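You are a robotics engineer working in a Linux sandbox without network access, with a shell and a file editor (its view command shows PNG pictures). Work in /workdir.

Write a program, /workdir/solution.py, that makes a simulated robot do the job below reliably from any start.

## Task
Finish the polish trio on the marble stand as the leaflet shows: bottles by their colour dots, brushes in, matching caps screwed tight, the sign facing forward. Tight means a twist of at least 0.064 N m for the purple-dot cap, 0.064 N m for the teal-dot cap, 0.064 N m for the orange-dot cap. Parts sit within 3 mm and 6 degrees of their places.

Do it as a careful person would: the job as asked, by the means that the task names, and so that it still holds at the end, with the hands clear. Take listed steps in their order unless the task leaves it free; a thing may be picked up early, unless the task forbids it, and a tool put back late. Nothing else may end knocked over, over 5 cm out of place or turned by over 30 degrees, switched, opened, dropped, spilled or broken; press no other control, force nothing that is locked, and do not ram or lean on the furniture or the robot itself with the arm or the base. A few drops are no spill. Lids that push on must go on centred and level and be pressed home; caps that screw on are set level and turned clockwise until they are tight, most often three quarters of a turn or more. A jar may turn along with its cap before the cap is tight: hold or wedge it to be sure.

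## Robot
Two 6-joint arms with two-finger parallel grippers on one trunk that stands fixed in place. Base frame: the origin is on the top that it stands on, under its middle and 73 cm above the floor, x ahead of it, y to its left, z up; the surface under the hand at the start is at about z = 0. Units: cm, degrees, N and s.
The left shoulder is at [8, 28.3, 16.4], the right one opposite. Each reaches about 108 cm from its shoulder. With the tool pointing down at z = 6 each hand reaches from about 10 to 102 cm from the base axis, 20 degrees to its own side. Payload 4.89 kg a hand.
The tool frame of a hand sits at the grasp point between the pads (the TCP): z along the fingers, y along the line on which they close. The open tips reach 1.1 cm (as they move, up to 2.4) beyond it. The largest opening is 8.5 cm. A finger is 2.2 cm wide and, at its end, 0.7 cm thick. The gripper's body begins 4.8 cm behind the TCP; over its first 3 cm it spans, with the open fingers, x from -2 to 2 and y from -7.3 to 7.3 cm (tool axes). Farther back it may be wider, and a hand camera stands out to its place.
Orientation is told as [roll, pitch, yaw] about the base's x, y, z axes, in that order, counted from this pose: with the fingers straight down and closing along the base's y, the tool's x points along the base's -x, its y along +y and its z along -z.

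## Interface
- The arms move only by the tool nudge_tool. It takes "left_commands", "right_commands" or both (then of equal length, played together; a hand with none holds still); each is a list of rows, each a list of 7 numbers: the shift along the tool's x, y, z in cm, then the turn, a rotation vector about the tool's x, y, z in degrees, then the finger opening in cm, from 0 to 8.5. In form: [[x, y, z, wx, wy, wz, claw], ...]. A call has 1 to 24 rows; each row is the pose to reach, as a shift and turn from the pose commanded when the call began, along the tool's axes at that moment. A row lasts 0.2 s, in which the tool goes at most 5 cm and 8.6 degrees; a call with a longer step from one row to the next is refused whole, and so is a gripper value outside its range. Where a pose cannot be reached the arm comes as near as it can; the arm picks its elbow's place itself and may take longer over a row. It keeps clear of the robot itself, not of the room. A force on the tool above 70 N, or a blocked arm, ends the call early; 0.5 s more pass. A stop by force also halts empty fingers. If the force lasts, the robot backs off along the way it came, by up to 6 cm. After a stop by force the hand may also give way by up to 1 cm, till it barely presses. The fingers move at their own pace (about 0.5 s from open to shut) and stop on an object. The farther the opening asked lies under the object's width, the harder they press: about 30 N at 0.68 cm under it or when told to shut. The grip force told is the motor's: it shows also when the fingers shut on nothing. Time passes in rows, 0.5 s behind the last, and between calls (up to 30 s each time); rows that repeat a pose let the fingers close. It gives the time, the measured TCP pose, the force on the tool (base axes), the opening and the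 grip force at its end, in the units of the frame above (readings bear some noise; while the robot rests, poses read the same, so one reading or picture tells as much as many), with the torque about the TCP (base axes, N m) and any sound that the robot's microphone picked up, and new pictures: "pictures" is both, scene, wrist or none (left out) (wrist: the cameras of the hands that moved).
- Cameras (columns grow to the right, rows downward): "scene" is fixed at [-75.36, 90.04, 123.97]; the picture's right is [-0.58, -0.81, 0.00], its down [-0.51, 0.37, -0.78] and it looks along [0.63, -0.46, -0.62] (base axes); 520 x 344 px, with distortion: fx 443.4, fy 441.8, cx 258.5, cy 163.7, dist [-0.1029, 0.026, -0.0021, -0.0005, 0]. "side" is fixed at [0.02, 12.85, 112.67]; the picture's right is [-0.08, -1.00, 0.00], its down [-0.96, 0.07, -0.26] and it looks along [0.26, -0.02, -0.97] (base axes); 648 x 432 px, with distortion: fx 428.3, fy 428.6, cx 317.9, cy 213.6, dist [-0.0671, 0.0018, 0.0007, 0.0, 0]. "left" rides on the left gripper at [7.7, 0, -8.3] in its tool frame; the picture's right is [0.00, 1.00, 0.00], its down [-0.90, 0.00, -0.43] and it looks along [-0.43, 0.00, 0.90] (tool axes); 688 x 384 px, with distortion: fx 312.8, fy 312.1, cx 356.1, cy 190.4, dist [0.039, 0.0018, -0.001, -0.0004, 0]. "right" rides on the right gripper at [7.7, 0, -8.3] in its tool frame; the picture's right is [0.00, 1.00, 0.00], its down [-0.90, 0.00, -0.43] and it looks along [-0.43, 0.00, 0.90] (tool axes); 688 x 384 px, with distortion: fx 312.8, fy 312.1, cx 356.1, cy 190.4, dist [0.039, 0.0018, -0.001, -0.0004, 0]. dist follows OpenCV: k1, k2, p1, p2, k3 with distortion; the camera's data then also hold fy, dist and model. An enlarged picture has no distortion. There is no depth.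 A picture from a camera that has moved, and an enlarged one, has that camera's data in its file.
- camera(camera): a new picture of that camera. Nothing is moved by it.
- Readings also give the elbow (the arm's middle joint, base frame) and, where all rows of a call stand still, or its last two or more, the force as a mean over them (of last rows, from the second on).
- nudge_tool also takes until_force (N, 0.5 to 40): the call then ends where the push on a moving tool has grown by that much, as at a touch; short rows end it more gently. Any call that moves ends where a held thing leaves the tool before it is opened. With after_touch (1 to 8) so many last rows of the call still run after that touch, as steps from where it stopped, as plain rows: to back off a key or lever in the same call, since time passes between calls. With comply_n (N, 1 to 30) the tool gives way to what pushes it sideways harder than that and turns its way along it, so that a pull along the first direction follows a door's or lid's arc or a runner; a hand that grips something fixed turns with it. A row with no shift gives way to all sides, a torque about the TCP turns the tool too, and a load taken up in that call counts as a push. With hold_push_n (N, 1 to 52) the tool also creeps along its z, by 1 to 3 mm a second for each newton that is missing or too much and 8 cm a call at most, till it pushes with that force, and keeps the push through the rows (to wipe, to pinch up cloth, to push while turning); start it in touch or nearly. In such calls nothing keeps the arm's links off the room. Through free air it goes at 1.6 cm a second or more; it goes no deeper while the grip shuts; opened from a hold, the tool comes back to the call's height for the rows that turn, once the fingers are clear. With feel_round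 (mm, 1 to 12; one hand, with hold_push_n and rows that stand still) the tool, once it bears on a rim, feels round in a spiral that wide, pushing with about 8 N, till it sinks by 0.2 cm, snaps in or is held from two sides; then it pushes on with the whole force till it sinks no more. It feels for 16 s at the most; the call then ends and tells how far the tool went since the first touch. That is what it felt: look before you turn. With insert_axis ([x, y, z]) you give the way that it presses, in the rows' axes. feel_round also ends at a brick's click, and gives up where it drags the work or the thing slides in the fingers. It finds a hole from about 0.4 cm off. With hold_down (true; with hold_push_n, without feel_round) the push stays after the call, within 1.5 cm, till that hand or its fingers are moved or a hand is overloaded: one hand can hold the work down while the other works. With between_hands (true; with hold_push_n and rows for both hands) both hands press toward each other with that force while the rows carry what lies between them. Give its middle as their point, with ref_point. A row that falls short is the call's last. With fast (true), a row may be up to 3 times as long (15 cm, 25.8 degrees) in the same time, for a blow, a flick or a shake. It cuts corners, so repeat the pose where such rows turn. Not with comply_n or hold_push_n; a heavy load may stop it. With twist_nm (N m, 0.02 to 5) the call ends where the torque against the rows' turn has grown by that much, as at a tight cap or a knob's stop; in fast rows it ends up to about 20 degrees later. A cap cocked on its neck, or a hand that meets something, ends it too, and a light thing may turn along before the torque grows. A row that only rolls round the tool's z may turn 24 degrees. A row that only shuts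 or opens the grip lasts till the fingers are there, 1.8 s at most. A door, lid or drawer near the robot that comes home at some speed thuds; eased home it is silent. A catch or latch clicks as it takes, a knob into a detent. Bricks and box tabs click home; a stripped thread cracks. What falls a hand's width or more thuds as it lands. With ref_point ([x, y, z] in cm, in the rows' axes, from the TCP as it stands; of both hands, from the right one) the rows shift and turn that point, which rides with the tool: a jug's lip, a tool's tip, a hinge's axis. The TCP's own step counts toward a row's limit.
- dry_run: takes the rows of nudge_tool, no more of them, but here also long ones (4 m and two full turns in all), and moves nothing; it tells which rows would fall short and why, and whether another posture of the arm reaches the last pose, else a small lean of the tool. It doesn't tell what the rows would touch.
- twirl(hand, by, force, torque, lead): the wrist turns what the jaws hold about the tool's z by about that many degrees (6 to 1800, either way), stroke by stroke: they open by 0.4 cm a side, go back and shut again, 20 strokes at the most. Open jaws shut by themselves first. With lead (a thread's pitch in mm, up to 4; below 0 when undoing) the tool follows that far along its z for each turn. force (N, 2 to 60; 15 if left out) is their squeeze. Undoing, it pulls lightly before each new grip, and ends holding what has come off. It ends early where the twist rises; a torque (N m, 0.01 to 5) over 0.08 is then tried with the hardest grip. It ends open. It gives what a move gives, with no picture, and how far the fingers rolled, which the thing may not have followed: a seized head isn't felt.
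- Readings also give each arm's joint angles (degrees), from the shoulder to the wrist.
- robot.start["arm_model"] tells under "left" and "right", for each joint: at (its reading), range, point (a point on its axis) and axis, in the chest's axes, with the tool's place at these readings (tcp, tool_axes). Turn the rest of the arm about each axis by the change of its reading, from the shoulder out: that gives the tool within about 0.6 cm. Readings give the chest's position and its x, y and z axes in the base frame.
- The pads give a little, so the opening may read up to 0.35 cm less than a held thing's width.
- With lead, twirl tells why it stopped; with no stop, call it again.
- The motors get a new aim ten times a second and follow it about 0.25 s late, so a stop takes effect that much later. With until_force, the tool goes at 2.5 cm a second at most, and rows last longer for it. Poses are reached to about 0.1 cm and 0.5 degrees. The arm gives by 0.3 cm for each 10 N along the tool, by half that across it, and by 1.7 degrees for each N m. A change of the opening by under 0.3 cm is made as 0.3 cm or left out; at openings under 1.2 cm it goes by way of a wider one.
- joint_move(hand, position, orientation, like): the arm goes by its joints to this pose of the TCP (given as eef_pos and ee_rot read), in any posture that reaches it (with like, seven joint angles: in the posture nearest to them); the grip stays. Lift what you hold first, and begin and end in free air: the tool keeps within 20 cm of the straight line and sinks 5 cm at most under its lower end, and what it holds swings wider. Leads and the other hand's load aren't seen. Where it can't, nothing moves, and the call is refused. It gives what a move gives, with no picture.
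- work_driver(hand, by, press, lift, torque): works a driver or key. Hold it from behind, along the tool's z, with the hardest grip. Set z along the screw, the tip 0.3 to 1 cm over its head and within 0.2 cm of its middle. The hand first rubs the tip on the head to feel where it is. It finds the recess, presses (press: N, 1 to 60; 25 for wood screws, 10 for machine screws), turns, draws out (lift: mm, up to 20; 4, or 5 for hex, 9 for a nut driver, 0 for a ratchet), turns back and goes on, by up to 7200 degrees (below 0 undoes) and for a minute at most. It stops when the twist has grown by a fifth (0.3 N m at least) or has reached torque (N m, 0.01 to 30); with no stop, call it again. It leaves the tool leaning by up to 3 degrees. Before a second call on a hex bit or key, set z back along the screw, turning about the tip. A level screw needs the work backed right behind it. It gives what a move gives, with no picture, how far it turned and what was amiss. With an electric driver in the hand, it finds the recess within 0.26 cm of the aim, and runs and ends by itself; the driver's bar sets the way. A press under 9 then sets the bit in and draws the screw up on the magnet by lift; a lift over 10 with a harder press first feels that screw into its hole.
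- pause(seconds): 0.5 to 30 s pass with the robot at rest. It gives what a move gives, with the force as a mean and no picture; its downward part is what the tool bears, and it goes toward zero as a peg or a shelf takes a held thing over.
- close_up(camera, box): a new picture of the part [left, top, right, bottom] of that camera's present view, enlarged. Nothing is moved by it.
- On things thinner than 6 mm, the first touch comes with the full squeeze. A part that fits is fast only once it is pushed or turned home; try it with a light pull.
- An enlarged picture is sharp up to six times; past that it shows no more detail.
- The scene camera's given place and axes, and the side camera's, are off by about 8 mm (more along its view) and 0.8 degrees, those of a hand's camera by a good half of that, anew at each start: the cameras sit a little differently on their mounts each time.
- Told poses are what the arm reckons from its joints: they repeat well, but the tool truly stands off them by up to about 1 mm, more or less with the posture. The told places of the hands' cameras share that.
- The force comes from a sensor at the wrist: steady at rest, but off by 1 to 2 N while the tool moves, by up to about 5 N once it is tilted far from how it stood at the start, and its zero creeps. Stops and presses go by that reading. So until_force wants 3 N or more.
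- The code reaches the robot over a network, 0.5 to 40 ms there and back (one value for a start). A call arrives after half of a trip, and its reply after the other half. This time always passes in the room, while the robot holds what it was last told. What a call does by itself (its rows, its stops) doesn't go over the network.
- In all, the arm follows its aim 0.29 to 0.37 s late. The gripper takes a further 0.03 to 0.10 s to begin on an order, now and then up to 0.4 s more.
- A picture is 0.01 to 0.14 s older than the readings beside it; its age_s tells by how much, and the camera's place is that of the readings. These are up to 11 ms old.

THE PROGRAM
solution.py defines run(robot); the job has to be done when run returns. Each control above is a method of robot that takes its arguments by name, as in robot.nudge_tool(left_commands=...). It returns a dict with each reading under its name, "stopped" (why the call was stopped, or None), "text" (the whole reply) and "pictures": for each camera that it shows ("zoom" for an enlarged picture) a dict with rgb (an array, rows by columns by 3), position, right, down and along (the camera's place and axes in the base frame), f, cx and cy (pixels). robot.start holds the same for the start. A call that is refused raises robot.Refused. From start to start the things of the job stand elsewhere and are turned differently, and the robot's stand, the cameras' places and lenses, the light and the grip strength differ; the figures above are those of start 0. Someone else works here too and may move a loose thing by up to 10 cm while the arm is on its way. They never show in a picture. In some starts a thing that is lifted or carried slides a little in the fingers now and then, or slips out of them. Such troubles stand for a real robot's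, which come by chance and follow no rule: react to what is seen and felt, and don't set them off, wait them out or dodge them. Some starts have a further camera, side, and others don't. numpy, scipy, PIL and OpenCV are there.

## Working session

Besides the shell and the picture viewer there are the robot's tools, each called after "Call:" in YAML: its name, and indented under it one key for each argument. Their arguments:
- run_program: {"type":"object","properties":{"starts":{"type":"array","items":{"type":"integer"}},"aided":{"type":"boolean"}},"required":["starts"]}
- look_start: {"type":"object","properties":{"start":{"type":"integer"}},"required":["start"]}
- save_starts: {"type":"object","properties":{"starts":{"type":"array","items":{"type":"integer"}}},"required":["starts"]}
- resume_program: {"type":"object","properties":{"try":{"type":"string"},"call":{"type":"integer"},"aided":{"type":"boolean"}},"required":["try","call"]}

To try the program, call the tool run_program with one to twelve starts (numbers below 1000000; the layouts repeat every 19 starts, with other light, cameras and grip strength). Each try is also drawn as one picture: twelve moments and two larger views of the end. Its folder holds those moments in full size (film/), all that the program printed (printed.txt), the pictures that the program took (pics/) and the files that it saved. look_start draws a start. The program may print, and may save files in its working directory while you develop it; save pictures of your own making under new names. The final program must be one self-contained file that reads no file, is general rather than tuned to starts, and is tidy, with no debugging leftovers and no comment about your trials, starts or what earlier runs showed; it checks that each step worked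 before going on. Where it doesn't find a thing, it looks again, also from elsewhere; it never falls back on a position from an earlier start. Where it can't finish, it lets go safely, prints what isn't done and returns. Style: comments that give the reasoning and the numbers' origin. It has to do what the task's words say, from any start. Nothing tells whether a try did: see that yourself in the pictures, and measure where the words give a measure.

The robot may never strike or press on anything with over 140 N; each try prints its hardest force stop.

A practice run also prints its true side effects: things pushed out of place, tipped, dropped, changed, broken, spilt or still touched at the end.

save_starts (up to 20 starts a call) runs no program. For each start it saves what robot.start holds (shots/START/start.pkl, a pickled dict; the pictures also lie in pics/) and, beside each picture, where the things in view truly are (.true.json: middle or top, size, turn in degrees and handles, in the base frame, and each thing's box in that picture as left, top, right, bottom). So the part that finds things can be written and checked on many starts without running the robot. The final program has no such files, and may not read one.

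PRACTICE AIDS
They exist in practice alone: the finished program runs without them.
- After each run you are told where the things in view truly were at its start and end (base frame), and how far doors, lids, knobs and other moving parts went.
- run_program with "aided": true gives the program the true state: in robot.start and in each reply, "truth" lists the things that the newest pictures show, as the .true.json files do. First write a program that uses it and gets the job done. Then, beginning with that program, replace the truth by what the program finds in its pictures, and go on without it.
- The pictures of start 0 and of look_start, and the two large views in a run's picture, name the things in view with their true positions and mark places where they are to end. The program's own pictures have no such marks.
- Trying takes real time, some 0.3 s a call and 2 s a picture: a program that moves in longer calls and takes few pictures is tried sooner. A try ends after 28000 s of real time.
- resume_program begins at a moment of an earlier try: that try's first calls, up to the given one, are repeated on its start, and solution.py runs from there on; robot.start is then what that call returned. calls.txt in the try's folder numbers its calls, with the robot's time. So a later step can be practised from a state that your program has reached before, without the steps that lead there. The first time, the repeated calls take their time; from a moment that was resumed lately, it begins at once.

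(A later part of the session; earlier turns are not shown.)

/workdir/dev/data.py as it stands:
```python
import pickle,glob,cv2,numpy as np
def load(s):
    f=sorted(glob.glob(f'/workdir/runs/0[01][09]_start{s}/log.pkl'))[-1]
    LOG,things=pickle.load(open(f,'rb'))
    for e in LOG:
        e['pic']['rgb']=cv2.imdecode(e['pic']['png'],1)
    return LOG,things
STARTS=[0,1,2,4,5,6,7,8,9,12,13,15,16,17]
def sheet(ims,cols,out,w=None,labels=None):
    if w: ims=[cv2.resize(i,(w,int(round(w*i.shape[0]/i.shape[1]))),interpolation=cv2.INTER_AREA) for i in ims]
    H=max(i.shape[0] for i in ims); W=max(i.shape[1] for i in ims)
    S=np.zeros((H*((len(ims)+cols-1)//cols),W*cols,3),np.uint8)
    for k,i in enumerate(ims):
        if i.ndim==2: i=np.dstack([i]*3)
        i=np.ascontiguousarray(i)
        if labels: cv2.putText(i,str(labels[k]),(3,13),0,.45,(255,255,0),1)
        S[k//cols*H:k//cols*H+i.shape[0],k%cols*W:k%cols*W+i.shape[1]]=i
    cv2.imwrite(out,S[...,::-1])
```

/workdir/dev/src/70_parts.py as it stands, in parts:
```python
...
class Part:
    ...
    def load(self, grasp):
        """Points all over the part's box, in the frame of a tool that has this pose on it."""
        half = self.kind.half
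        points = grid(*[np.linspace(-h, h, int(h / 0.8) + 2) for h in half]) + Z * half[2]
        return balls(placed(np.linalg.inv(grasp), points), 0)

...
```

```bash
cd /workdir/dev && cat src/75_plan.py src/80_scout.py; cat lib.py
```

```text
# ---------------------------------------------------------------------------------------------
# Planning: one grasp that is free both where the part is and where it is to go.
# ---------------------------------------------------------------------------------------------
# Where a part may go: for each hand a stack of level frames; the turns about the vertical and
# the attitudes that it may have in them; how deep it goes in; how far the hand may lean there.
Goal = namedtuple("Goal", "name places turns attitudes entry lean")
Plan = namedtuple("Plan", "score goal hand grasp width opening target")
MAX_LEAN = 61  # further over, the gripper's body meets the table
FINGER_MARGIN = 0.12  # parts and fixtures are measured to about 1 mm
APPROACH, RETREAT, RELEASE_GAP = 7.0, 6.0, 0.5
SIDE_GAPS = np.array([0, 0.35, 0.6, 1.0])  # between a pad and the part on the way in
# Where the middle of the contact surface may lie, across the pad and behind its tip.
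PAD_OFFSETS = grid(np.arange(-6, 7) * 0.2, [0], -np.arange(-4, 14) * 0.15)


def backed(tool, cm):
    return tool @ pose(np.multiply.outer(cm, -Z))


def lift_height(part, at, entry):
    """How far to raise a part from a pose: out of any hole, and above all loose things."""
    lowest = corners(at @ pose(Z * part.kind.half[2]), part.kind.half)[:, 2].min()
    return max(entry + 2.0, LOOSE_HEIGHT + TRAVEL_MARGIN - lowest)


def best_grasp(room, part, grip, axes, attitude, entry):
    """For given tool axes, the best place of the pads on the part: score, the tool's pose in the
    part's frame, and the opening to come in with. None if the fingers have no room."""
    middle, tip = grip.contact.mean(0), tip_reach(grip.width)
    on_pad = (grip.contact - middle) @ axes + PAD_OFFSETS[:, None]
    share = ((np.abs(on_pad[..., 0]) < 1.0) & (on_pad[..., 2] < -0.05)
             & (on_pad[..., 2] > -3.6)).mean(1)
    grasps = pose(middle - (PAD_OFFSETS + tip * Z) @ axes.T, axes)
    fingers = np.concatenate(finger_bulk(grip.width))
    # At the goal the fingers stay above the table, or above the rim of what the part goes into.
    headroom = (carried(attitude @ grasps, fingers) @ [0, 0, 1, -1]).min(1) - entry
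    good = (share > 0.25) & (headroom > FINGER_MARGIN)
    if not good.any():
        return None
    share, grasps, headroom = share[good], grasps[good], headroom[good]
    free = np.minimum.accumulate([
        room.ball_gap(carried(part.at @ grasps, np.concatenate(finger_bulk(grip.width + 2 * side))),
                      [part]) for side in SIDE_GAPS])[1:]
    score = (2 * np.minimum(share, 0.55) + 0.3 * share - 0.15 * np.abs(PAD_OFFSETS[good, 0])
             + 1.5 * np.minimum(free, 0.4) + np.minimum(headroom, 0.4)
             + 0.4 * SIDE_GAPS[1:, None] - 99 * (free < FINGER_MARGIN))
    side, best = np.unravel_index(score.argmax(), score.shape)
    if score[side, best] < 0:
        return None
    return score[side, best], grasps[best], grip.width + 2 * SIDE_GAPS[side + 1]


def complete(rig, part, goal, hand, grasp, width, opening, attitude):
    """Checks a grasp for a whole arm and chooses where the part goes. Returns a score and the
    target pose, or None."""
    def free(tools, opening):
        return rig.clearance(hand, inverse(hand, tools), opening, skip=[part])

    pick = part.at @ grasp
    lifted = shifted(pick, np.outer([0.3, 0.6, 1], Z) * lift_height(part, part.at, part.kind.entry))
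    least = min(free(backed(pick, np.linspace(0, APPROACH, 6)), opening).min(),
                free(lifted, width).min())
    if least < FINGER_MARGIN:
        return None
    start = inverse(hand, lifted[-1])[0]
    targets = (goal.places[hand][:, None] @ pose(axes=turn(Z, goal.turns)) @ attitude)
    score = -0.03 * np.arange(len(targets)).repeat(len(goal.turns))  # the best places come first
    targets = targets.reshape(-1, 4, 4)
    tools = targets @ grasp
    hovers = shifted(tools, Z * lift_height(part, targets[0], goal.entry))
    for poses, opening in ((tools, width + 2 * RELEASE_GAP), (hovers, width),
                           (backed(tools, RETREAT), width + 2 * RELEASE_GAP)):
        alive = np.flatnonzero(score > -9)
        room = free(poses[alive], opening)
        score[alive] += np.where(room > FINGER_MARGIN, 0.3 * np.minimum(room, 1.5), -99)
    ends = inverse(hand, hovers)
    # Short ways are best, and a wrist with room to roll both ways.
    score -= np.nan_to_num(np.abs(ends - start).max(1) / 400
                           + np.maximum(np.abs(ends[:, 5]) - 90, 0) / 100)
    for best in np.argsort(-score)[:3]:
        if score[best] > -9 and rig.route(hand, start, ends[best], width, part.load(grasp),
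                                          [part]) is not None:
            return score[best] + min(least, 0.5), targets[best]
    return None


def find_plan(rig, part, goal, hands):
    """The best way to bring a part to a goal, or None. After a setback chance has a say, so that
    the next try differs."""
    options = []
    for grip in part.kind.grips:
        for axes in grip.axes[lean(part.at[:3, :3] @ grip.axes) < MAX_LEAN]:
            attitude = goal.attitudes[lean(goal.attitudes[:, :3, :3] @ axes).argmin()]
            leans = np.array([lean(at[:3, :3] @ axes) for at in (part.at, attitude)])
            found = leans[1] < goal.lean and best_grasp(rig.room, part, grip, axes, attitude,
                                                        goal.entry)
            if found:
                # Jaws that close on a slope shove the part along the table.
                slope = abs((part.at[:3, :3] @ axes)[2, 1])
                score = (found[0] - ((leans / 60) ** 2).sum() / 2 - slope
                         + 0.1 * part.setbacks * rig.random.normal())
                options.append((score, found[1], grip.width, found[2], attitude))
    plans = []
    for score, grasp, width, opening, attitude in sorted(options, key=lambda option: -option[0]):
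        for hand in hands:
            found = complete(rig, part, goal, hand, grasp, width, opening, attitude)
            if found:
                # An arm reckons a little wrong, so the one that measured the part fits it best.
                plans.append(Plan(score + found[0] + 0.5 * (hand == part.hand), goal, hand, grasp,
                                  width, opening, found[1]))
        if len(plans) >= 12 and any(plan.hand == part.hand for plan in plans) or len(plans) >= 20:
            break
    return max(plans, key=lambda plan: plan.score, default=None)


def free_places(room, stand, part):
    """Frames on the table and the boards with room all round, those near the stand first."""
    spots = grid(np.arange(10, stand[0, 3] + 8, 2.0), np.arange(-30, 31, 2.0), [0])
    ring = rings((0, 2.6, 2))[::5]
    floors = np.array([[room.support(point) for point in spot + ring] for spot in spots])
    spots[:, 2] = floors[:, 0]
    feet = np.concatenate([MAST[:1], balls([arm_root(hand) * [1, 1, 0] for hand in SIDE], 7.4)])
    space = np.minimum(room.distance(spots + Z, [part, "rack board", "sign board"], table=False),
                       ball_gap(balls(spots[:, None], 0), feet))
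    score = np.minimum(space, 7) - np.linalg.norm(spots - stand[:3, 3], axis=1) / 10
    score[(np.ptp(floors, axis=1) > 0) | (spots[:, 2] > 1) | (space < 3.5)] = -99
    chosen = []
    while len(chosen) < 10 and score.max() > -99:
        chosen.append(spots[score.argmax()])
        score[np.linalg.norm(spots - chosen[-1], axis=1) < 4.5] = -99
    return pose(np.reshape(chosen, (-1, 3)))


# ---------------------------------------------------------------------------------------------
# Looking: where to hold the camera, and what is known of the table.
# ---------------------------------------------------------------------------------------------
AIM = 19.0  # degrees from the fingers: what is looked at shows a little above their tips
CLOSE = 21.0  # cm: about 15 pixels of the camera to a cm, and the fingers stay 10 cm up
# Wide views for the left hand (mirrored for the right): x, y, slant, azimuth, from 46 cm.
SURVEY = [(27, 22, -6, 0), (27, 2, -6, 0), (13, 4, 4, -80), (20, -15, 14, -90)]
GOOD_MATCH = 0.62  # true poses match by 0.7 or more, other things by 0.5 or less


def viewpoints(target, distance, slant, azimuth):
    """Tool poses from which the camera sees the target, slant degrees from straight above."""
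    axes = turn(Z, azimuth) @ turn(Y, AIM - np.asarray(slant, float)) @ TOOL_DOWN
    ahead = np.multiply.outer(distance, turn(Y, -AIM) @ Z) + CAMERA_PLACE
    return pose(target - (axes @ ahead[..., None])[..., 0], axes)


class Scout:
    def __init__(self, rig):
        self.rig, self.room = rig, rig.room
        self.eyes = {hand: Eye() for hand in SIDE}
        self.stands = {}  # the stand's pose as each arm reckons it
        self.dots = None  # their colours, from the robot's right to its left
        self.parts = []

    def note(self, part):
        if part not in self.parts:
            self.parts.append(part)
        self.room.boxes[part] = part.box

    def forget(self, part):
        self.parts = [other for other in self.parts if other is not part]
        self.room.boxes.pop(part, None)

    def known(self, kind):
        return [part for part in self.parts if part.kind is kind]

    def picture(self, hand, target=None, size=None, skip=()):
        """A whole picture, or an enlarged one that is size cm wide at the target."""
        rig, tool = self.rig, self.rig.tool(hand)
        if target is None:
            view = View(rig.robot.camera(camera=hand)["pictures"][hand], self.eyes[hand])
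        else:
            lens = rig.robot.start["pictures"][hand]
            frame = np.array(lens["rgb"].shape[1::-1])
            camera = tool @ pose(CAMERA_PLACE, turn(Y, -CAMERA_SLANT) @ turn(Z, 90))
            local = (target - camera[:3, 3]) @ camera[:3, :3]
            half = frame / 2 * np.clip(size * lens["f"] / local[2] / frame[0], 1 / 6, 1)
            middle = np.clip([lens["cx"], lens["cy"]] + lens["f"] * local[:2] / local[2],
                             half, frame - half)
            box = np.r_[middle - half, middle + half].round().astype(int).tolist()
            view = View(rig.robot.close_up(camera=hand, box=box)["pictures"]["zoom"],
                        self.eyes[hand])
            view.boxes = self.room.near(target, 9, skip)
        links = np.concatenate([forward(hand, rig.joints(hand))[1][0],
                                arm_bulk(OTHER[hand], rig.joints(OTHER[hand]), OPEN)])
        view.cover_robot(tool, rig.width(hand), links)
        return view

    def vantage(self, hand, target, distances, slants, skip):
        """The tool poses from which a hand's camera has a clear view of the target, their joint
        angles, and the directions from the target to the camera."""
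        tools = viewpoints(target, *grid(distances, slants, np.arange(0, 360, 15)).T)
        joints = inverse(hand, tools)
        cameras = placed(tools, CAMERA_PLACE[None])[:, 0]
        sight = np.linspace(target + 2.5 * unit(cameras - target), cameras, 20, axis=1)
        robot = np.concatenate([MAST] + [forward(arm, PARK_JOINTS)[1][0, :5] for arm in SIDE])
        good = ((self.rig.clearance(hand, joints, self.rig.width(hand)) > TRAVEL_MARGIN)
                & (self.room.distance(sight, skip, table=False).min(1) > 0.7)
                & (ball_gap(balls(sight, 1.5), robot) > 0))
        return tools[good], joints[good], unit(cameras - target)[good]

    def look(self, hand, target, size, count, distances=(CLOSE,), slants=(19, 32, 45), skip=(),
             facing=None, earlier=()):
        """Up to count pictures of the target from directions that differ from each other and
        from those of earlier views; with facing, only from that side."""
        tools, joints, ways = self.vantage(hand, target, distances, slants, skip)
        left = np.ones(len(tools), bool) if facing is None else ways @ facing > 0.4
        views = []
        while len(views) < count and left.any():
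            taken = [unit(view.camera[:3, 3] - target) for view in [*earlier, *views]]
            apart = np.degrees(np.arccos(np.minimum(ways @ np.reshape(taken, (-1, 3)).T, 1)))
            score = (apart.min(1, initial=45) - 8 * ways[:, 2]
                     - np.abs(joints - self.rig.joints(hand)).max(1) / 12)
            best = np.where(left, score, -np.inf).argmax()
            left[best] = False
            try:
                self.rig.travel(hand, tools[best])
            except Setback:
                continue
            views.append(self.picture(hand, target, size, skip))
        return views

    def best_hand(self, target, skip=()):
        """The hand with the most vantage points; changing hands takes time."""
        return max(SIDE, key=lambda hand: (1.3 if hand == self.rig.active else 1) * len(
            self.vantage(hand, target, [CLOSE], [19, 32, 45], skip)[0]))

    def survey(self, jitter=0.0):
        """Wide views of all of the table, from both hands; with jitter (cm), from new places."""
        views = []
        for hand in sorted(SIDE, key=lambda hand: hand != self.rig.active):
            for x, y, slant, azimuth in SURVEY + jitter * self.rig.random.normal(size=(4, 4)):
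                target = np.array([x, y * SIDE[hand], 0])
                try:
                    self.rig.travel(hand, viewpoints(target, 46, slant, azimuth * SIDE[hand]))
                except Setback:
                    continue
                views.append(self.picture(hand))
        return views

    def find_stand(self, views):
        """Finds the stand in wide views, then calibrates both cameras on its dots."""
        for eye in self.eyes.values():
            eye.balance([view for view in views if view.eye is eye] or views)
        found = [dots for dots in map(find_dots, views) if dots]
        agreed = [sum(gap(dots[2], other[2])[0] < 2.5 for other in found) for dots in found]
        if max(agreed, default=0) < 2:
            raise Setback("the stand was not seen")
        self.dots, _, rough = found[np.argmax(agreed)]
        self.room.furnish(rough)
        for hand in sorted(SIDE, key=lambda hand: hand != self.rig.active):
            sightings, middle = [], placed(rough, DOTS)[1]
            for distance in (25, 25, 25, 34, 25, 34, 25, 30, 28, 32):
                for view in self.look(hand, middle, 25, 1, [distance], (0, 19, 32, 45),
                                      earlier=[view for view, _ in sightings]):
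                    dots = find_dots(view)
                    if dots and dots[0] == self.dots and gap(dots[2], rough)[0] < 4:
                        sightings.append((view, dots[1]))
                if len(sightings) >= 5:
                    self.stands[hand], misfit = calibrate(self.eyes[hand], sightings)
                    if misfit < 0.06:
                        break
            if hand not in self.stands:
                raise Setback(f"the {hand} camera could not be calibrated")
        self.room.furnish(self.stands[hand])

    def find_fixtures(self, views):
        """The rack with its brushes, and the holder with the sign."""
        ends = [board @ pose(axes=turn(Z, end)) for board in find_boards(views) for end in (0, 180)]
        if len(ends) < 4:
            raise Setback("the boards were not seen")
        rack = max(ends, key=lambda end: rack_evidence(views, end))
        holder, sign = max(((end, end @ pose([HOLDER_X, 0, 2 * BOARD_HALF[2]], turn(Z, facing)))
                            for end in ends if gap(end, rack)[0] > 1 for facing in (0, 180)),
                           key=lambda pair: sign_evidence(views, pair[1]))
        self.room.boxes.pop("unseen", None)
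        self.room.boxes.update({
            "rack board": (rack @ pose(Z * BOARD_HALF[2]), BOARD_HALF),
            "sign board": (holder @ pose(Z * BOARD_HALF[2]), BOARD_HALF),
            "rack": (rack @ pose([RACK_X, 0, RACK_HALF[2]]), RACK_HALF),
            "holder": (holder @ pose([HOLDER_X, 0, HOLDER_HALF[2]]), HOLDER_HALF)})
        self.note(Part(SIGN, None, sign))
        for hole in (-1, 0, 1):
            self.note(Part(BRUSH, None, rack @ pose([RACK_X, hole * RACK_PITCH, RACK_BRUSH_Z])))

    def inspect(self, part, hand=None):
        """Measures a part from close by. If it is not there, it is forgotten."""
        skip = [part]
        target = placed(part.at, part.kind.pieces[0].points).mean(0)
        hand = hand or self.best_hand(target, skip)
        if part.kind is SIGN:
            how = dict(size=27, distances=[28], slants=(32, 45), facing=-part.at[:3, 0])
        else:
            how = dict(size=15)
        views, quality = [], 0
        for count in (3, 1, 1):
            views += self.look(hand, target, count=count, skip=skip, earlier=views, **how)
            if len(views) < 2:
                continue
            trial = copy.copy(part)
            quality = trial.fit(views, self.room.support(target))
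            if quality < 0.4 or quality > 0.75 and (trial.colour or part.kind is not CAP):
                break
        if quality < GOOD_MATCH:
            self.forget(part)
            return False
        part.at, part.colour, part.hand = trial.at, trial.colour, hand
        self.note(part)
        return True

    def search(self, kind, views):
        """Looks closely at the likeliest places in wide views, till all of a kind are known."""
        for colour in COLOURS if kind is BOTTLE else [None]:
            for place in likely_places(views, kind, colour)[:3 if colour else 7]:
                have = [part for part in self.known(kind) if colour in (None, part.colour)]
                if len(have) >= (1 if colour else 3):
                    break
                taken = [name for name in self.room.boxes
                         if isinstance(name, Part) and name.kind in (BOTTLE, kind)
                         and box_distance(place, *name.box) < 0.4]
                if not taken and self.room.distance(place[None], table=False)[0] > -0.3:
                    part = Part(kind, colour, pose(place - Z * kind.half[2]))
                    if self.inspect(part) and any(
                            other is not part and np.linalg.norm(other.middle - part.middle) < 1
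                            for other in self.known(kind)):
                        self.forget(part)

    def map_clutter(self, views):
        """Whatever has a colour or is black, and is none of the known things, is in the way."""
        masks = [view.open.copy() for view in views]
        for view, mask in zip(views, masks):
            for at, half in self.room.boxes.values():
                if half.max() < 20:
                    view.cover(mask, corners(at, half, 0.25))
        points = MAP + 1.7 * Z
        taken = np.maximum(vote(views, "gaudy", points, masks), vote(views, "dark", points, masks))
        taken = ndimage.binary_closing(ndimage.binary_opening(taken > 0.5), iterations=3)
        self.room.clutter = (ndimage.distance_transform_edt(~taken) - 0.5) * CELL


import glob,sys,time
sys.path.insert(0,'/workdir/dev')
from data import *
for _f in sorted(glob.glob('/workdir/dev/src/*.py')): exec(compile(open(_f).read(),_f,'exec'))
np.set_printoptions(precision=2,suppress=True,linewidth=170)
def prep(s,verbose=False):
    L,T=load(s); eyes={h:Eye() for h in SIDE}; stands={}
    for e in L: e['v']=View(e['pic'],eyes[e['h']])
    for h in SIDE:
        eyes[h].balance([e['v'] for e in L if e['h']==h and e['tag']=='survey'])
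        F=[(e['v'],find_dots(e['v'])) for e in L if e['h']==h and e['tag']=='cal']
        S=[(v,f[1]) for v,f in F if f]
        sv=[find_dots(e['v']) for e in L if e['h']==h and e['tag']=='survey']
        stands[h],m=calibrate(eyes[h],S)
        st=[t for t in T if 'marble' in t['name']][0]
        if verbose: print(s,h[0],''.join('x' if f else '.' for f in sv),len(S),len(F),'white',eyes[h].white,'misfit %.3f'%m,stands[h][:3,3]-(st['centre'][:2]+[0]),'%.2f'%heading(stands[h][:3,0]),eyes[h].error[:3,3],Rotation.from_matrix(eyes[h].error[:3,:3]).as_rotvec(degrees=True))
    return L,T,eyes,stands
def mask_all(L):
    for e in L:
        st=e['state']; h=e['h']
        J={k:np.delete(st[k+'_joint angles'],2) for k in SIDE}
        tool=pose(st[h+'_eef_pos'],Rotation.from_euler('xyz',st[h+'_ee_rot'],degrees=True).as_matrix()@TOOL_DOWN)
        links=np.concatenate([forward(h,J[h])[1][0],arm_bulk(OTHER[h],J[OTHER[h]],OPEN)])
        e['tool']=tool; e['v'].cover_robot(tool,st[h+'_width'],links)
def draw(v,pieces,at,col=(0,255,0),im=None):
    im=v.rgb.copy() if im is None else im
    for p in pieces:
        f=outline(v,at,p,.12)
        if f:
            for q in f[1]: cv2.circle(im,(int(round(q[0])),int(round(q[1]))),1,col,-1)
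    return im
def groups(L,kind):
    G={}
    for e in L:
        if e['tag'][0]==kind: G.setdefault(str(e['tag'][1]),(e['tag'][1],[]))[1].append(e['v'])
    return list(G.values())
```

```bash
cd /workdir/dev && cat data.py collect.py mm.py; cat ../shots/0/*.true.json 2>/dev/null | head -c 5000; ls ../shots/0 ../shots/0/* ; ls ../runs | tail -20
```

```text
import pickle,glob,cv2,numpy as np
def load(s):
    f=sorted(glob.glob(f'/workdir/runs/0[01][09]_start{s}/log.pkl'))[-1]
    LOG,things=pickle.load(open(f,'rb'))
    for e in LOG:
        e['pic']['rgb']=cv2.imdecode(e['pic']['png'],1)
    return LOG,things
STARTS=[0,1,2,4,5,6,7,8,9,12,13,15,16,17]
def sheet(ims,cols,out,w=None,labels=None):
    if w: ims=[cv2.resize(i,(w,int(round(w*i.shape[0]/i.shape[1]))),interpolation=cv2.INTER_AREA) for i in ims]
    H=max(i.shape[0] for i in ims); W=max(i.shape[1] for i in ims)
    S=np.zeros((H*((len(ims)+cols-1)//cols),W*cols,3),np.uint8)
    for k,i in enumerate(ims):
        if i.ndim==2: i=np.dstack([i]*3)
        i=np.ascontiguousarray(i)
        if labels: cv2.putText(i,str(labels[k]),(3,13),0,.45,(255,255,0),1)
        S[k//cols*H:k//cols*H+i.shape[0],k%cols*W:k%cols*W+i.shape[1]]=i
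    cv2.imwrite(out,S[...,::-1])
import pickle
def viewpoints(target, distance, slant, azimuth):
    axes = turn(Z, azimuth) @ turn(Y, CAMERA_SLANT - np.asarray(slant,float)) @ TOOL_DOWN
    return pose(target - axes @ (distance * turn(Y, -CAMERA_SLANT) @ Z + CAMERA_PLACE), axes)
def run(robot):
    room=Room(); rig=Rig(robot,room); LOG=[]; TR={}
    def note(r):
        for t in r.get('truth') or []:
            TR[(t['name'],round(t['centre'][0]),round(t['centre'][1]))]=t
    note(robot.start)
    def shot(h,tag,pt=None,size=None):
        if pt is None: r=robot.camera(camera=h); P=r['pictures'][h]
        else:
            C=rig.tool(h)@pose(CAMERA_PLACE,turn(Y,-CAMERA_SLANT)@turn(Z,90)); d=(np.array(pt)-C[:3,3])@C[:3,:3]
            u=356+313*d[0]/d[2]; v=190+313*d[1]/d[2]; hw=max(58,size/2*313/d[2]); hh=hw*384/688
            u=np.clip(u,hw,688-hw); v=np.clip(v,hh,384-hh)
            r=robot.close_up(camera=h,box=[int(u-hw),int(v-hh),int(u+hw),int(v+hh)]); P=r['pictures']['zoom']
        note(r); P=dict(P); P['png']=cv2.imencode('.png',P.pop('rgb'))[1]
        LOG.append(dict(tag=tag,h=h,pic=P,pt=pt,state={k:v for k,v in rig.state.items() if k not in('pictures','text','truth')}))
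    def look(h,tag,pt,dist,n,size,slants=(25.5,45),skip=()):
        sl,az=grid(slants,np.arange(0,360,15),[0])[:,:2].T
        T=viewpoints(np.array(pt),dist,sl,az); q=inverse(h,T); c=rig.clearance(h,q,OPEN)
        cam=placed(T,CAMERA_PLACE[None])[:,0]; d=unit(cam-pt)
        sight=np.array(pt)+d[:,None]*np.linspace(3,dist-2,16)[:,None]
        ok=(c>1.5)&(room.distance(sight,skip,False).min(1)>0.8)&(ball_gap(balls(sight,1.5),np.concatenate([MAST]+[forward(x,PARK_JOINTS)[1][0][:5] for x in SIDE]))>0)
        got=[]
        for k in range(n):
            sc=-np.nan_to_num(np.abs(q-rig.joints(h)).max(1))/15-sl/8
            if got: sc=sc+np.minimum(np.degrees(np.arccos(np.clip(d@d[got].T,-1,1))).min(1),45)
            sc[~ok]=-1e9; i=sc.argmax()
            if not ok[i]: print('no view',tag,h); break
            ok[i]=False
            try: rig.travel(h,T[i])
            except Setback as e: print('setback',tag,h,e,q[i].round()); continue
            got.append(i); shot(h,tag,pt,size)
    try:
        rig.rise()
        for h in ('left','right'):
            s=SIDE[h]
            for (x,y,sl,az) in [(30,22,0,0),(30,2,0,0),(32,10,25,-40),(14,2,10,-80),(20,-18,20,-90)]:
                T=viewpoints(np.array([x,y*s,0]),46,sl,az*s)
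                try: rig.travel(h,T); shot(h,'survey')
                except Setback as e: print('setback',h,x,y,e)
        things=list(TR.values())
        st=[t for t in things if 'marble' in t['name']][0]; room.furnish(pose(st['centre'][:2]+[0])); del room.boxes['unseen']
        for i,t in enumerate(things):
            if any(w in t['name'] for w in('rack','sign','rest','fan stand')): room.boxes[i]=(pose(t['centre'],turn(Z,t['yaw'])),np.array(t['size'])/2)
            if 'polish bottle' in t['name'] or 'cap' in t['name']: room.boxes[i]=(pose(t['centre']),np.array([1.5,1.5,(t['foot_top_z'][1]-t['foot_top_z'][0])/2]))
            if 'rack' in t['name']: room.boxes[i]=(pose(t['centre'],turn(Z,t['yaw']+90))@pose([5,0,.8]),np.array([1.4,6.8,3.7]))
        dot=np.array(st['centre'])+[-3.58,0,1.4]
        for h in ('right','left'):
            s=SIDE[h]
            for d,sl,az in [(21,25.5,0),(21,25.5,60),(21,25.5,-60),(21,25.5,-120*s),(32,0,-45*s),(21,45,-45*s)]:
                try: rig.travel(h,viewpoints(dot,d,sl,az)); shot(h,'cal',dot,24)
                except Setback as e: print('setback cal',h,d,sl,az,e)
        def arm(t):
            c=t['centre']; near='left' if c[1]>0 else 'right'
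            return near if np.hypot(*(c[:2]-arm_root(near)[:2]))>26 else OTHER[near]
        for h in ('left','right'):
            for i,t in enumerate(things):
                if arm(t)!=h: continue
                if 'polish bottle' in t['name']: look(h,('bottle',t),t['centre'],21,4,14,skip=[i])
                if 'cap' in t['name']: look(h,('cap',t),t['centre'],21,4,14,skip=[i])
                if 'rack' in t['name']: look(h,('rack',t),placed(room.boxes[i][0],np.array([[0,0,3.]]))[0],20,3,20,(25.5,),skip=[i])
                if 'sign' in t['name']:
                    for az in (-40,0,40):
                        try: rig.travel(h,viewpoints(np.array(t['centre'])+[0,0,1],28,40,t['yaw']+90+az)); shot(h,('sign',t),np.array(t['centre'])+[0,0,1],26)
                        except Setback as e: print('setback sign',az,e)
    finally:
        pickle.dump((LOG,list(TR.values())),open('log.pkl','wb'))
import sys,cv2,numpy as np
# usage: mm.py out cols [r] files...   (r: rotate 180)
out=sys.argv[1]; cols=int(sys.argv[2]); fs=sys.argv[3:]
rot=fs[0]=='r'
if rot: fs=fs[1:]
ims=[]
for f in fs:
    im=cv2.imread(f)
    if rot: im=im[::-1,::-1].copy()
    c=np.zeros((384,688,3),np.uint8); s=min(384/im.shape[0],688/im.shape[1])
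    if abs(s-1)>.02: im=cv2.resize(im,None,fx=s,fy=s,interpolation=cv2.INTER_AREA)
    im=im[:384,:688]; c[:im.shape[0],:im.shape[1]]=im
    cv2.putText(c,'/'.join(f.split('/')[-3::2]) if f.count('/')>2 else f,(4,14),0,.45,(0,255,255),1); ims.append(c)
while len(ims)%cols: ims.append(ims[0]*0)
cv2.imwrite(out,np.vstack([np.hstack(ims[i:i+cols]) for i in range(0,len(ims),cols)]))
../shots/0/start.pkl

../shots/0:
pics
start.pkl

../shots/0/pics:
000_left.json
000_left.png
000_left.true.json
000_right.json
000_right.png
000_right.true.json
000_scene.json
000_scene.png
000_scene.true.json
000_side.json
000_side.png
000_side.true.json
003_start0
004_start0
005_start0
006_start0
007_start0
008_start0
009_start0
009_start12
009_start13
009_start4
009_start8
009_start9
010_start1
010_start15
010_start16
010_start17
010_start2
010_start5
010_start6
010_start7
```

Call:
look_start:
  start: 0

```text
time_s: 0.0
left_eef_pos: [66.89, 37.31, 24.94]
left_ee_rot: [0.0, -0.1, 0.0]
left_force: [0.0, 0.0, 0.0]
left_wrist_torque: [0.0, 0.0, 0.0]
left_width: 8.53
left_grasp_force: 0.0
left_joint angles: [-8.3, 15.3, 0.0, 86.8, 102.2, 90.0, -8.3]
left_elbow: [17.2, 42.89, 57.4]
right_eef_pos: [55.64, -7.38, 26.21]
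right_ee_rot: [0.0, 0.0, 0.0]
right_force: [0.0, 0.0, 0.0]
right_wrist_torque: [0.0, 0.0, 0.0]
right_width: 8.53
right_grasp_force: 0.1
right_joint angles: [22.1, 14.3, 0.0, 86.3, 100.6, 90.0, 22.1]
right_elbow: [15.4, -37.38, 57.6]
chest position: [-0.01, 0.0, 16.4]
chest axes: [[1.0, 0.0, 0.0], [0.0, 1.0, 0.0], [0.0, 0.0, 1.0]]
pictures: runs/011_start0/pics/000_scene.png, runs/011_start0/pics/000_right.png, runs/011_start0/pics/000_left.png, runs/011_start0/pics/000_side.png
```

View /workdir/runs/011_start0/pics/000_side.png

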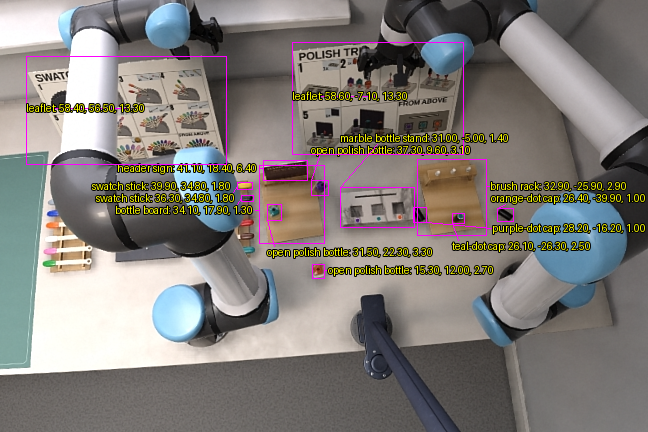

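```bash
cd /workdir && cat shots/0/pics/000_side.true.json | python3 -c "
import json,sys
d=json.load(sys.stdin)
print(type(d))
for t in (d if isinstance(d,list) else d.get('things',d)): print(t)
"; ls runs/010_start1 runs/010_start1/film; head -c 1500 runs/010_start1/calls.txt
```

```text
<class 'dict'>
{'name': 'open polish bottle', 'centre': [37.3, 9.6, 3.1], 'size': [2.9, 2.9, 5.3], 'yaw': -32.0, 'tilt': 18, 'foot_top_z': [-0.1, 6.3], 'box': [311, 180, 328, 195]}
{'name': 'open polish bottle', 'centre': [31.5, 22.3, 3.3], 'size': [2.9, 2.9, 5.3], 'yaw': 110.0, 'tilt': 0, 'foot_top_z': [0.6, 5.9], 'box': [267, 204, 281, 220]}
{'name': 'open polish bottle', 'centre': [15.3, 12.0, 2.7], 'size': [2.9, 2.9, 5.3], 'yaw': -84.0, 'tilt': 0, 'foot_top_z': [0.0, 5.3], 'box': [312, 264, 324, 278]}
{'name': 'header sign', 'centre': [41.1, 18.4, 6.4], 'size': [11.0, 0.3, 11.5], 'yaw': -85.0, 'tilt': 0, 'foot_top_z': [0.6, 12.1], 'box': [263, 160, 307, 180]}
{'name': 'purple-dot cap', 'centre': [28.2, -16.2, 1.0], 'size': [2.0, 2.0, 3.7], 'yaw': 113.0, 'tilt': 90, 'foot_top_z': [-0.3, 2.2], 'box': [413, 207, 426, 222]}
{'name': 'teal-dot cap', 'centre': [26.1, -26.3, 2.5], 'size': [2.0, 2.0, 3.7], 'yaw': -87.0, 'tilt': 0, 'foot_top_z': [0.6, 4.3], 'box': [452, 213, 464, 223]}
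{'name': 'orange-dot cap', 'centre': [26.4, -39.9, 1.0], 'size': [2.0, 2.0, 3.7], 'yaw': -130.0, 'tilt': 90, 'foot_top_z': [0.0, 2.0], 'box': [497, 208, 513, 221]}
{'name': 'leaflet', 'centre': [58.6, -7.1, 13.3], 'size': [42.0, 19.3, 26.5], 'yaw': -88.0, 'tilt': 0, 'foot_top_z': [0.0, 26.5], 'box': [292, 42, 463, 154]}
{'name': 'leaflet', 'centre': [58.4, 56.5, 13.3], 'size': [42.0, 19.3, 26.5], 'yaw': -90.0, 'tilt': 0, 'foot_top_z': [0.0, 26.5], 'box': [26, 56, 226, 164]}
{'name': 'marble bottle stand', 'centre': [31.0, -5.0, 1.4], 'size': [19.0, 8.8, 2.8], 'yaw': -90.0, 'tilt': 0, 'foot_top_z': [0.0, 2.8], 'box': [340, 187, 414, 227]}
{'name': 'swatch stick', 'centre': [39.9, 34.8, 1.8], 'size': [13.6, 1.7, 0.5], 'yaw': -89.0, 'tilt': 0, 'foot_top_z': [1.5, 2.0], 'box': [237, 182, 252, 189]}
{'name': 'brush rack', 'centre': [32.9, -25.9, 2.9], 'size': [15.0, 20.0, 5.8], 'yaw': -87.0, 'tilt': 0, 'foot_top_z': [0.0, 5.8], 'box': [417, 159, 486, 235]}
{'name': 'swatch stick', 'centre': [36.3, 34.8, 1.8], 'size': [13.6, 1.7, 0.5], 'yaw': -90.0, 'tilt': 0, 'foot_top_z': [1.5, 2.0], 'box': [241, 195, 253, 201]}
{'name': 'knurled knob', 'centre': [38.5, 47.5, 0.7], 'size': [2.6, 2.6, 1.4], 'yaw': -90.0, 'tilt': 0, 'foot_top_z': [0.0, 1.4]}
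{'name': 'spacer collar', 'centre': [41.0, 56.5, 0.5], 'size': [2.2, 2.2, 0.9], 'yaw': -90.0, 'tilt': 0, 'foot_top_z': [0.0, 0.9]}
{'name': 'bottle board', 'centre': [34.1, 17.9, 1.3], 'size': [15.0, 20.0, 2.6], 'yaw': -85.0, 'tilt': 0, 'foot_top_z': [0.0, 2.6], 'box': [259, 165, 324, 243]}
runs/010_start1:
calls.txt
film
film.png
log.pkl
pics
printed.txt
solution.py

runs/010_start1/film:
00_0s.png
01_14s.png
02_33s.png
03_46s.png
04_63s.png
05_87s.png
06_105s.png
07_126s.png
08_144s.png
09_162s.png
10_194s.png
11_205s.png
1 0.9 s nudge_tool
2 2.2 s nudge_tool
3 6.2 s nudge_tool
4 9.9 s nudge_tool
5 13.6 s nudge_tool
6 13.6 s camera
7 15.7 s nudge_tool
8 15.8 s camera
9 18.2 s nudge_tool
10 18.3 s camera
11 20.6 s nudge_tool
12 20.6 s camera
13 22.5 s nudge_tool
14 22.5 s camera
15 27.0 s nudge_tool
16 30.7 s nudge_tool
17 30.7 s camera
18 32.8 s nudge_tool
19 32.9 s camera
20 35.4 s nudge_tool
21 35.4 s camera
22 37.7 s nudge_tool
23 37.7 s camera
24 39.7 s nudge_tool
25 39.7 s camera
26 43.2 s nudge_tool
27 43.3 s close_up
28 46.0 s nudge_tool
29 46.0 s close_up
30 50.3 s nudge_tool
31 50.3 s close_up
32 55.9 s nudge_tool
33 56.9 s nudge_tool
34 57.0 s close_up
35 60.4 s nudge_tool
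36 60.4 s close_up
37 62.7 s nudge_tool
38 62.7 s close_up
39 67.6 s nudge_tool
40 73.2 s nudge_tool
41 74.0 s nudge_tool
42 74.0 s close_up
43 76.7 s nudge_tool
44 76.8 s close_up
45 81.1 s nudge_tool
46 81.1 s close_up
47 83.8 s nudge_tool
48 83.8 s close_up
49 87.1 s nudge_tool
50 87.2 s close_up
51 89.5 s nudge_tool
52 89.5 s close_up
53 92.0 s nudge_tool
54 92.0 s close_up
55 96.7 s nudge_tool
56 96.8 s close_up
57 99.7 s nudge_tool
58 99.7 s close_up
59 105.0 s nudge_tool
60 105.1 s close_up
61 107.0 s nudge_tool
62 107.0 s close_up
63 110.7 s nudge_tool
64 110.7 s close_up
65 114.0 s nudge_tool
66 114.1 s close_up
67 117.2 s nudge_tool
68 117.2 s close_up
69 119.1 s nudge_tool
70 119.1 s close_up
71 122.4 s nudge_tool
72 122.5 s close_up
73 125.8 s nudge_tool
74 125.8 s close_up
75 129.1 s nudge_tool
76 129.
```

```bash
cd /workdir && ls runs; ls runs/00[1-8]*/pics | head -80; ls dev/*.png 2>/dev/null | head -50
```

```text
002_start13
003_start0
004_start0
005_start0
006_start0
007_start0
008_start0
009_start0
009_start12
009_start13
009_start4
009_start8
009_start9
010_start1
010_start15
010_start16
010_start17
010_start2
010_start5
010_start6
010_start7
011_start0
runs/002_start13/pics:
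000_left.json
000_left.png
000_right.json
000_right.png
000_scene.json
000_scene.png
000_side.json
000_side.png

runs/003_start0/pics:
000_left.json
000_left.png
000_right.json
000_right.png
000_scene.json
000_scene.png
000_side.json
000_side.png
003_right.json
003_right.png
004_zoom.json
004_zoom.png
006_right.json
006_right.png
007_zoom.json
007_zoom.png
010_right.json
010_right.png
011_zoom.json
011_zoom.png
013_right.json
013_right.png
015_right.json
015_right.png
016_zoom.json
016_zoom.png
019_right.json
019_right.png
020_zoom.json
020_zoom.png
022_right.json
022_right.png
023_zoom.json
023_zoom.png
028_left.json
028_left.png
030_left.json
030_left.png
031_zoom.json
031_zoom.png
034_left.json
034_left.png
035_zoom.json
035_zoom.png

runs/004_start0/pics:
000_left.json
000_left.png
000_right.json
000_right.png
000_scene.json
000_scene.png
000_side.json
000_side.png
006_right.json
006_right.png
007_zoom.json
007_zoom.png
012_right.json
012_right.png
013_zoom.json
013_zoom.png
018_right.json
018_right.png
019_zoom.json
019_zoom.png
024_right.json
024_right.png
025_zoom.json
dev/a.png
dev/b.png
dev/m0.png
dev/m1.png
dev/m2.png
```

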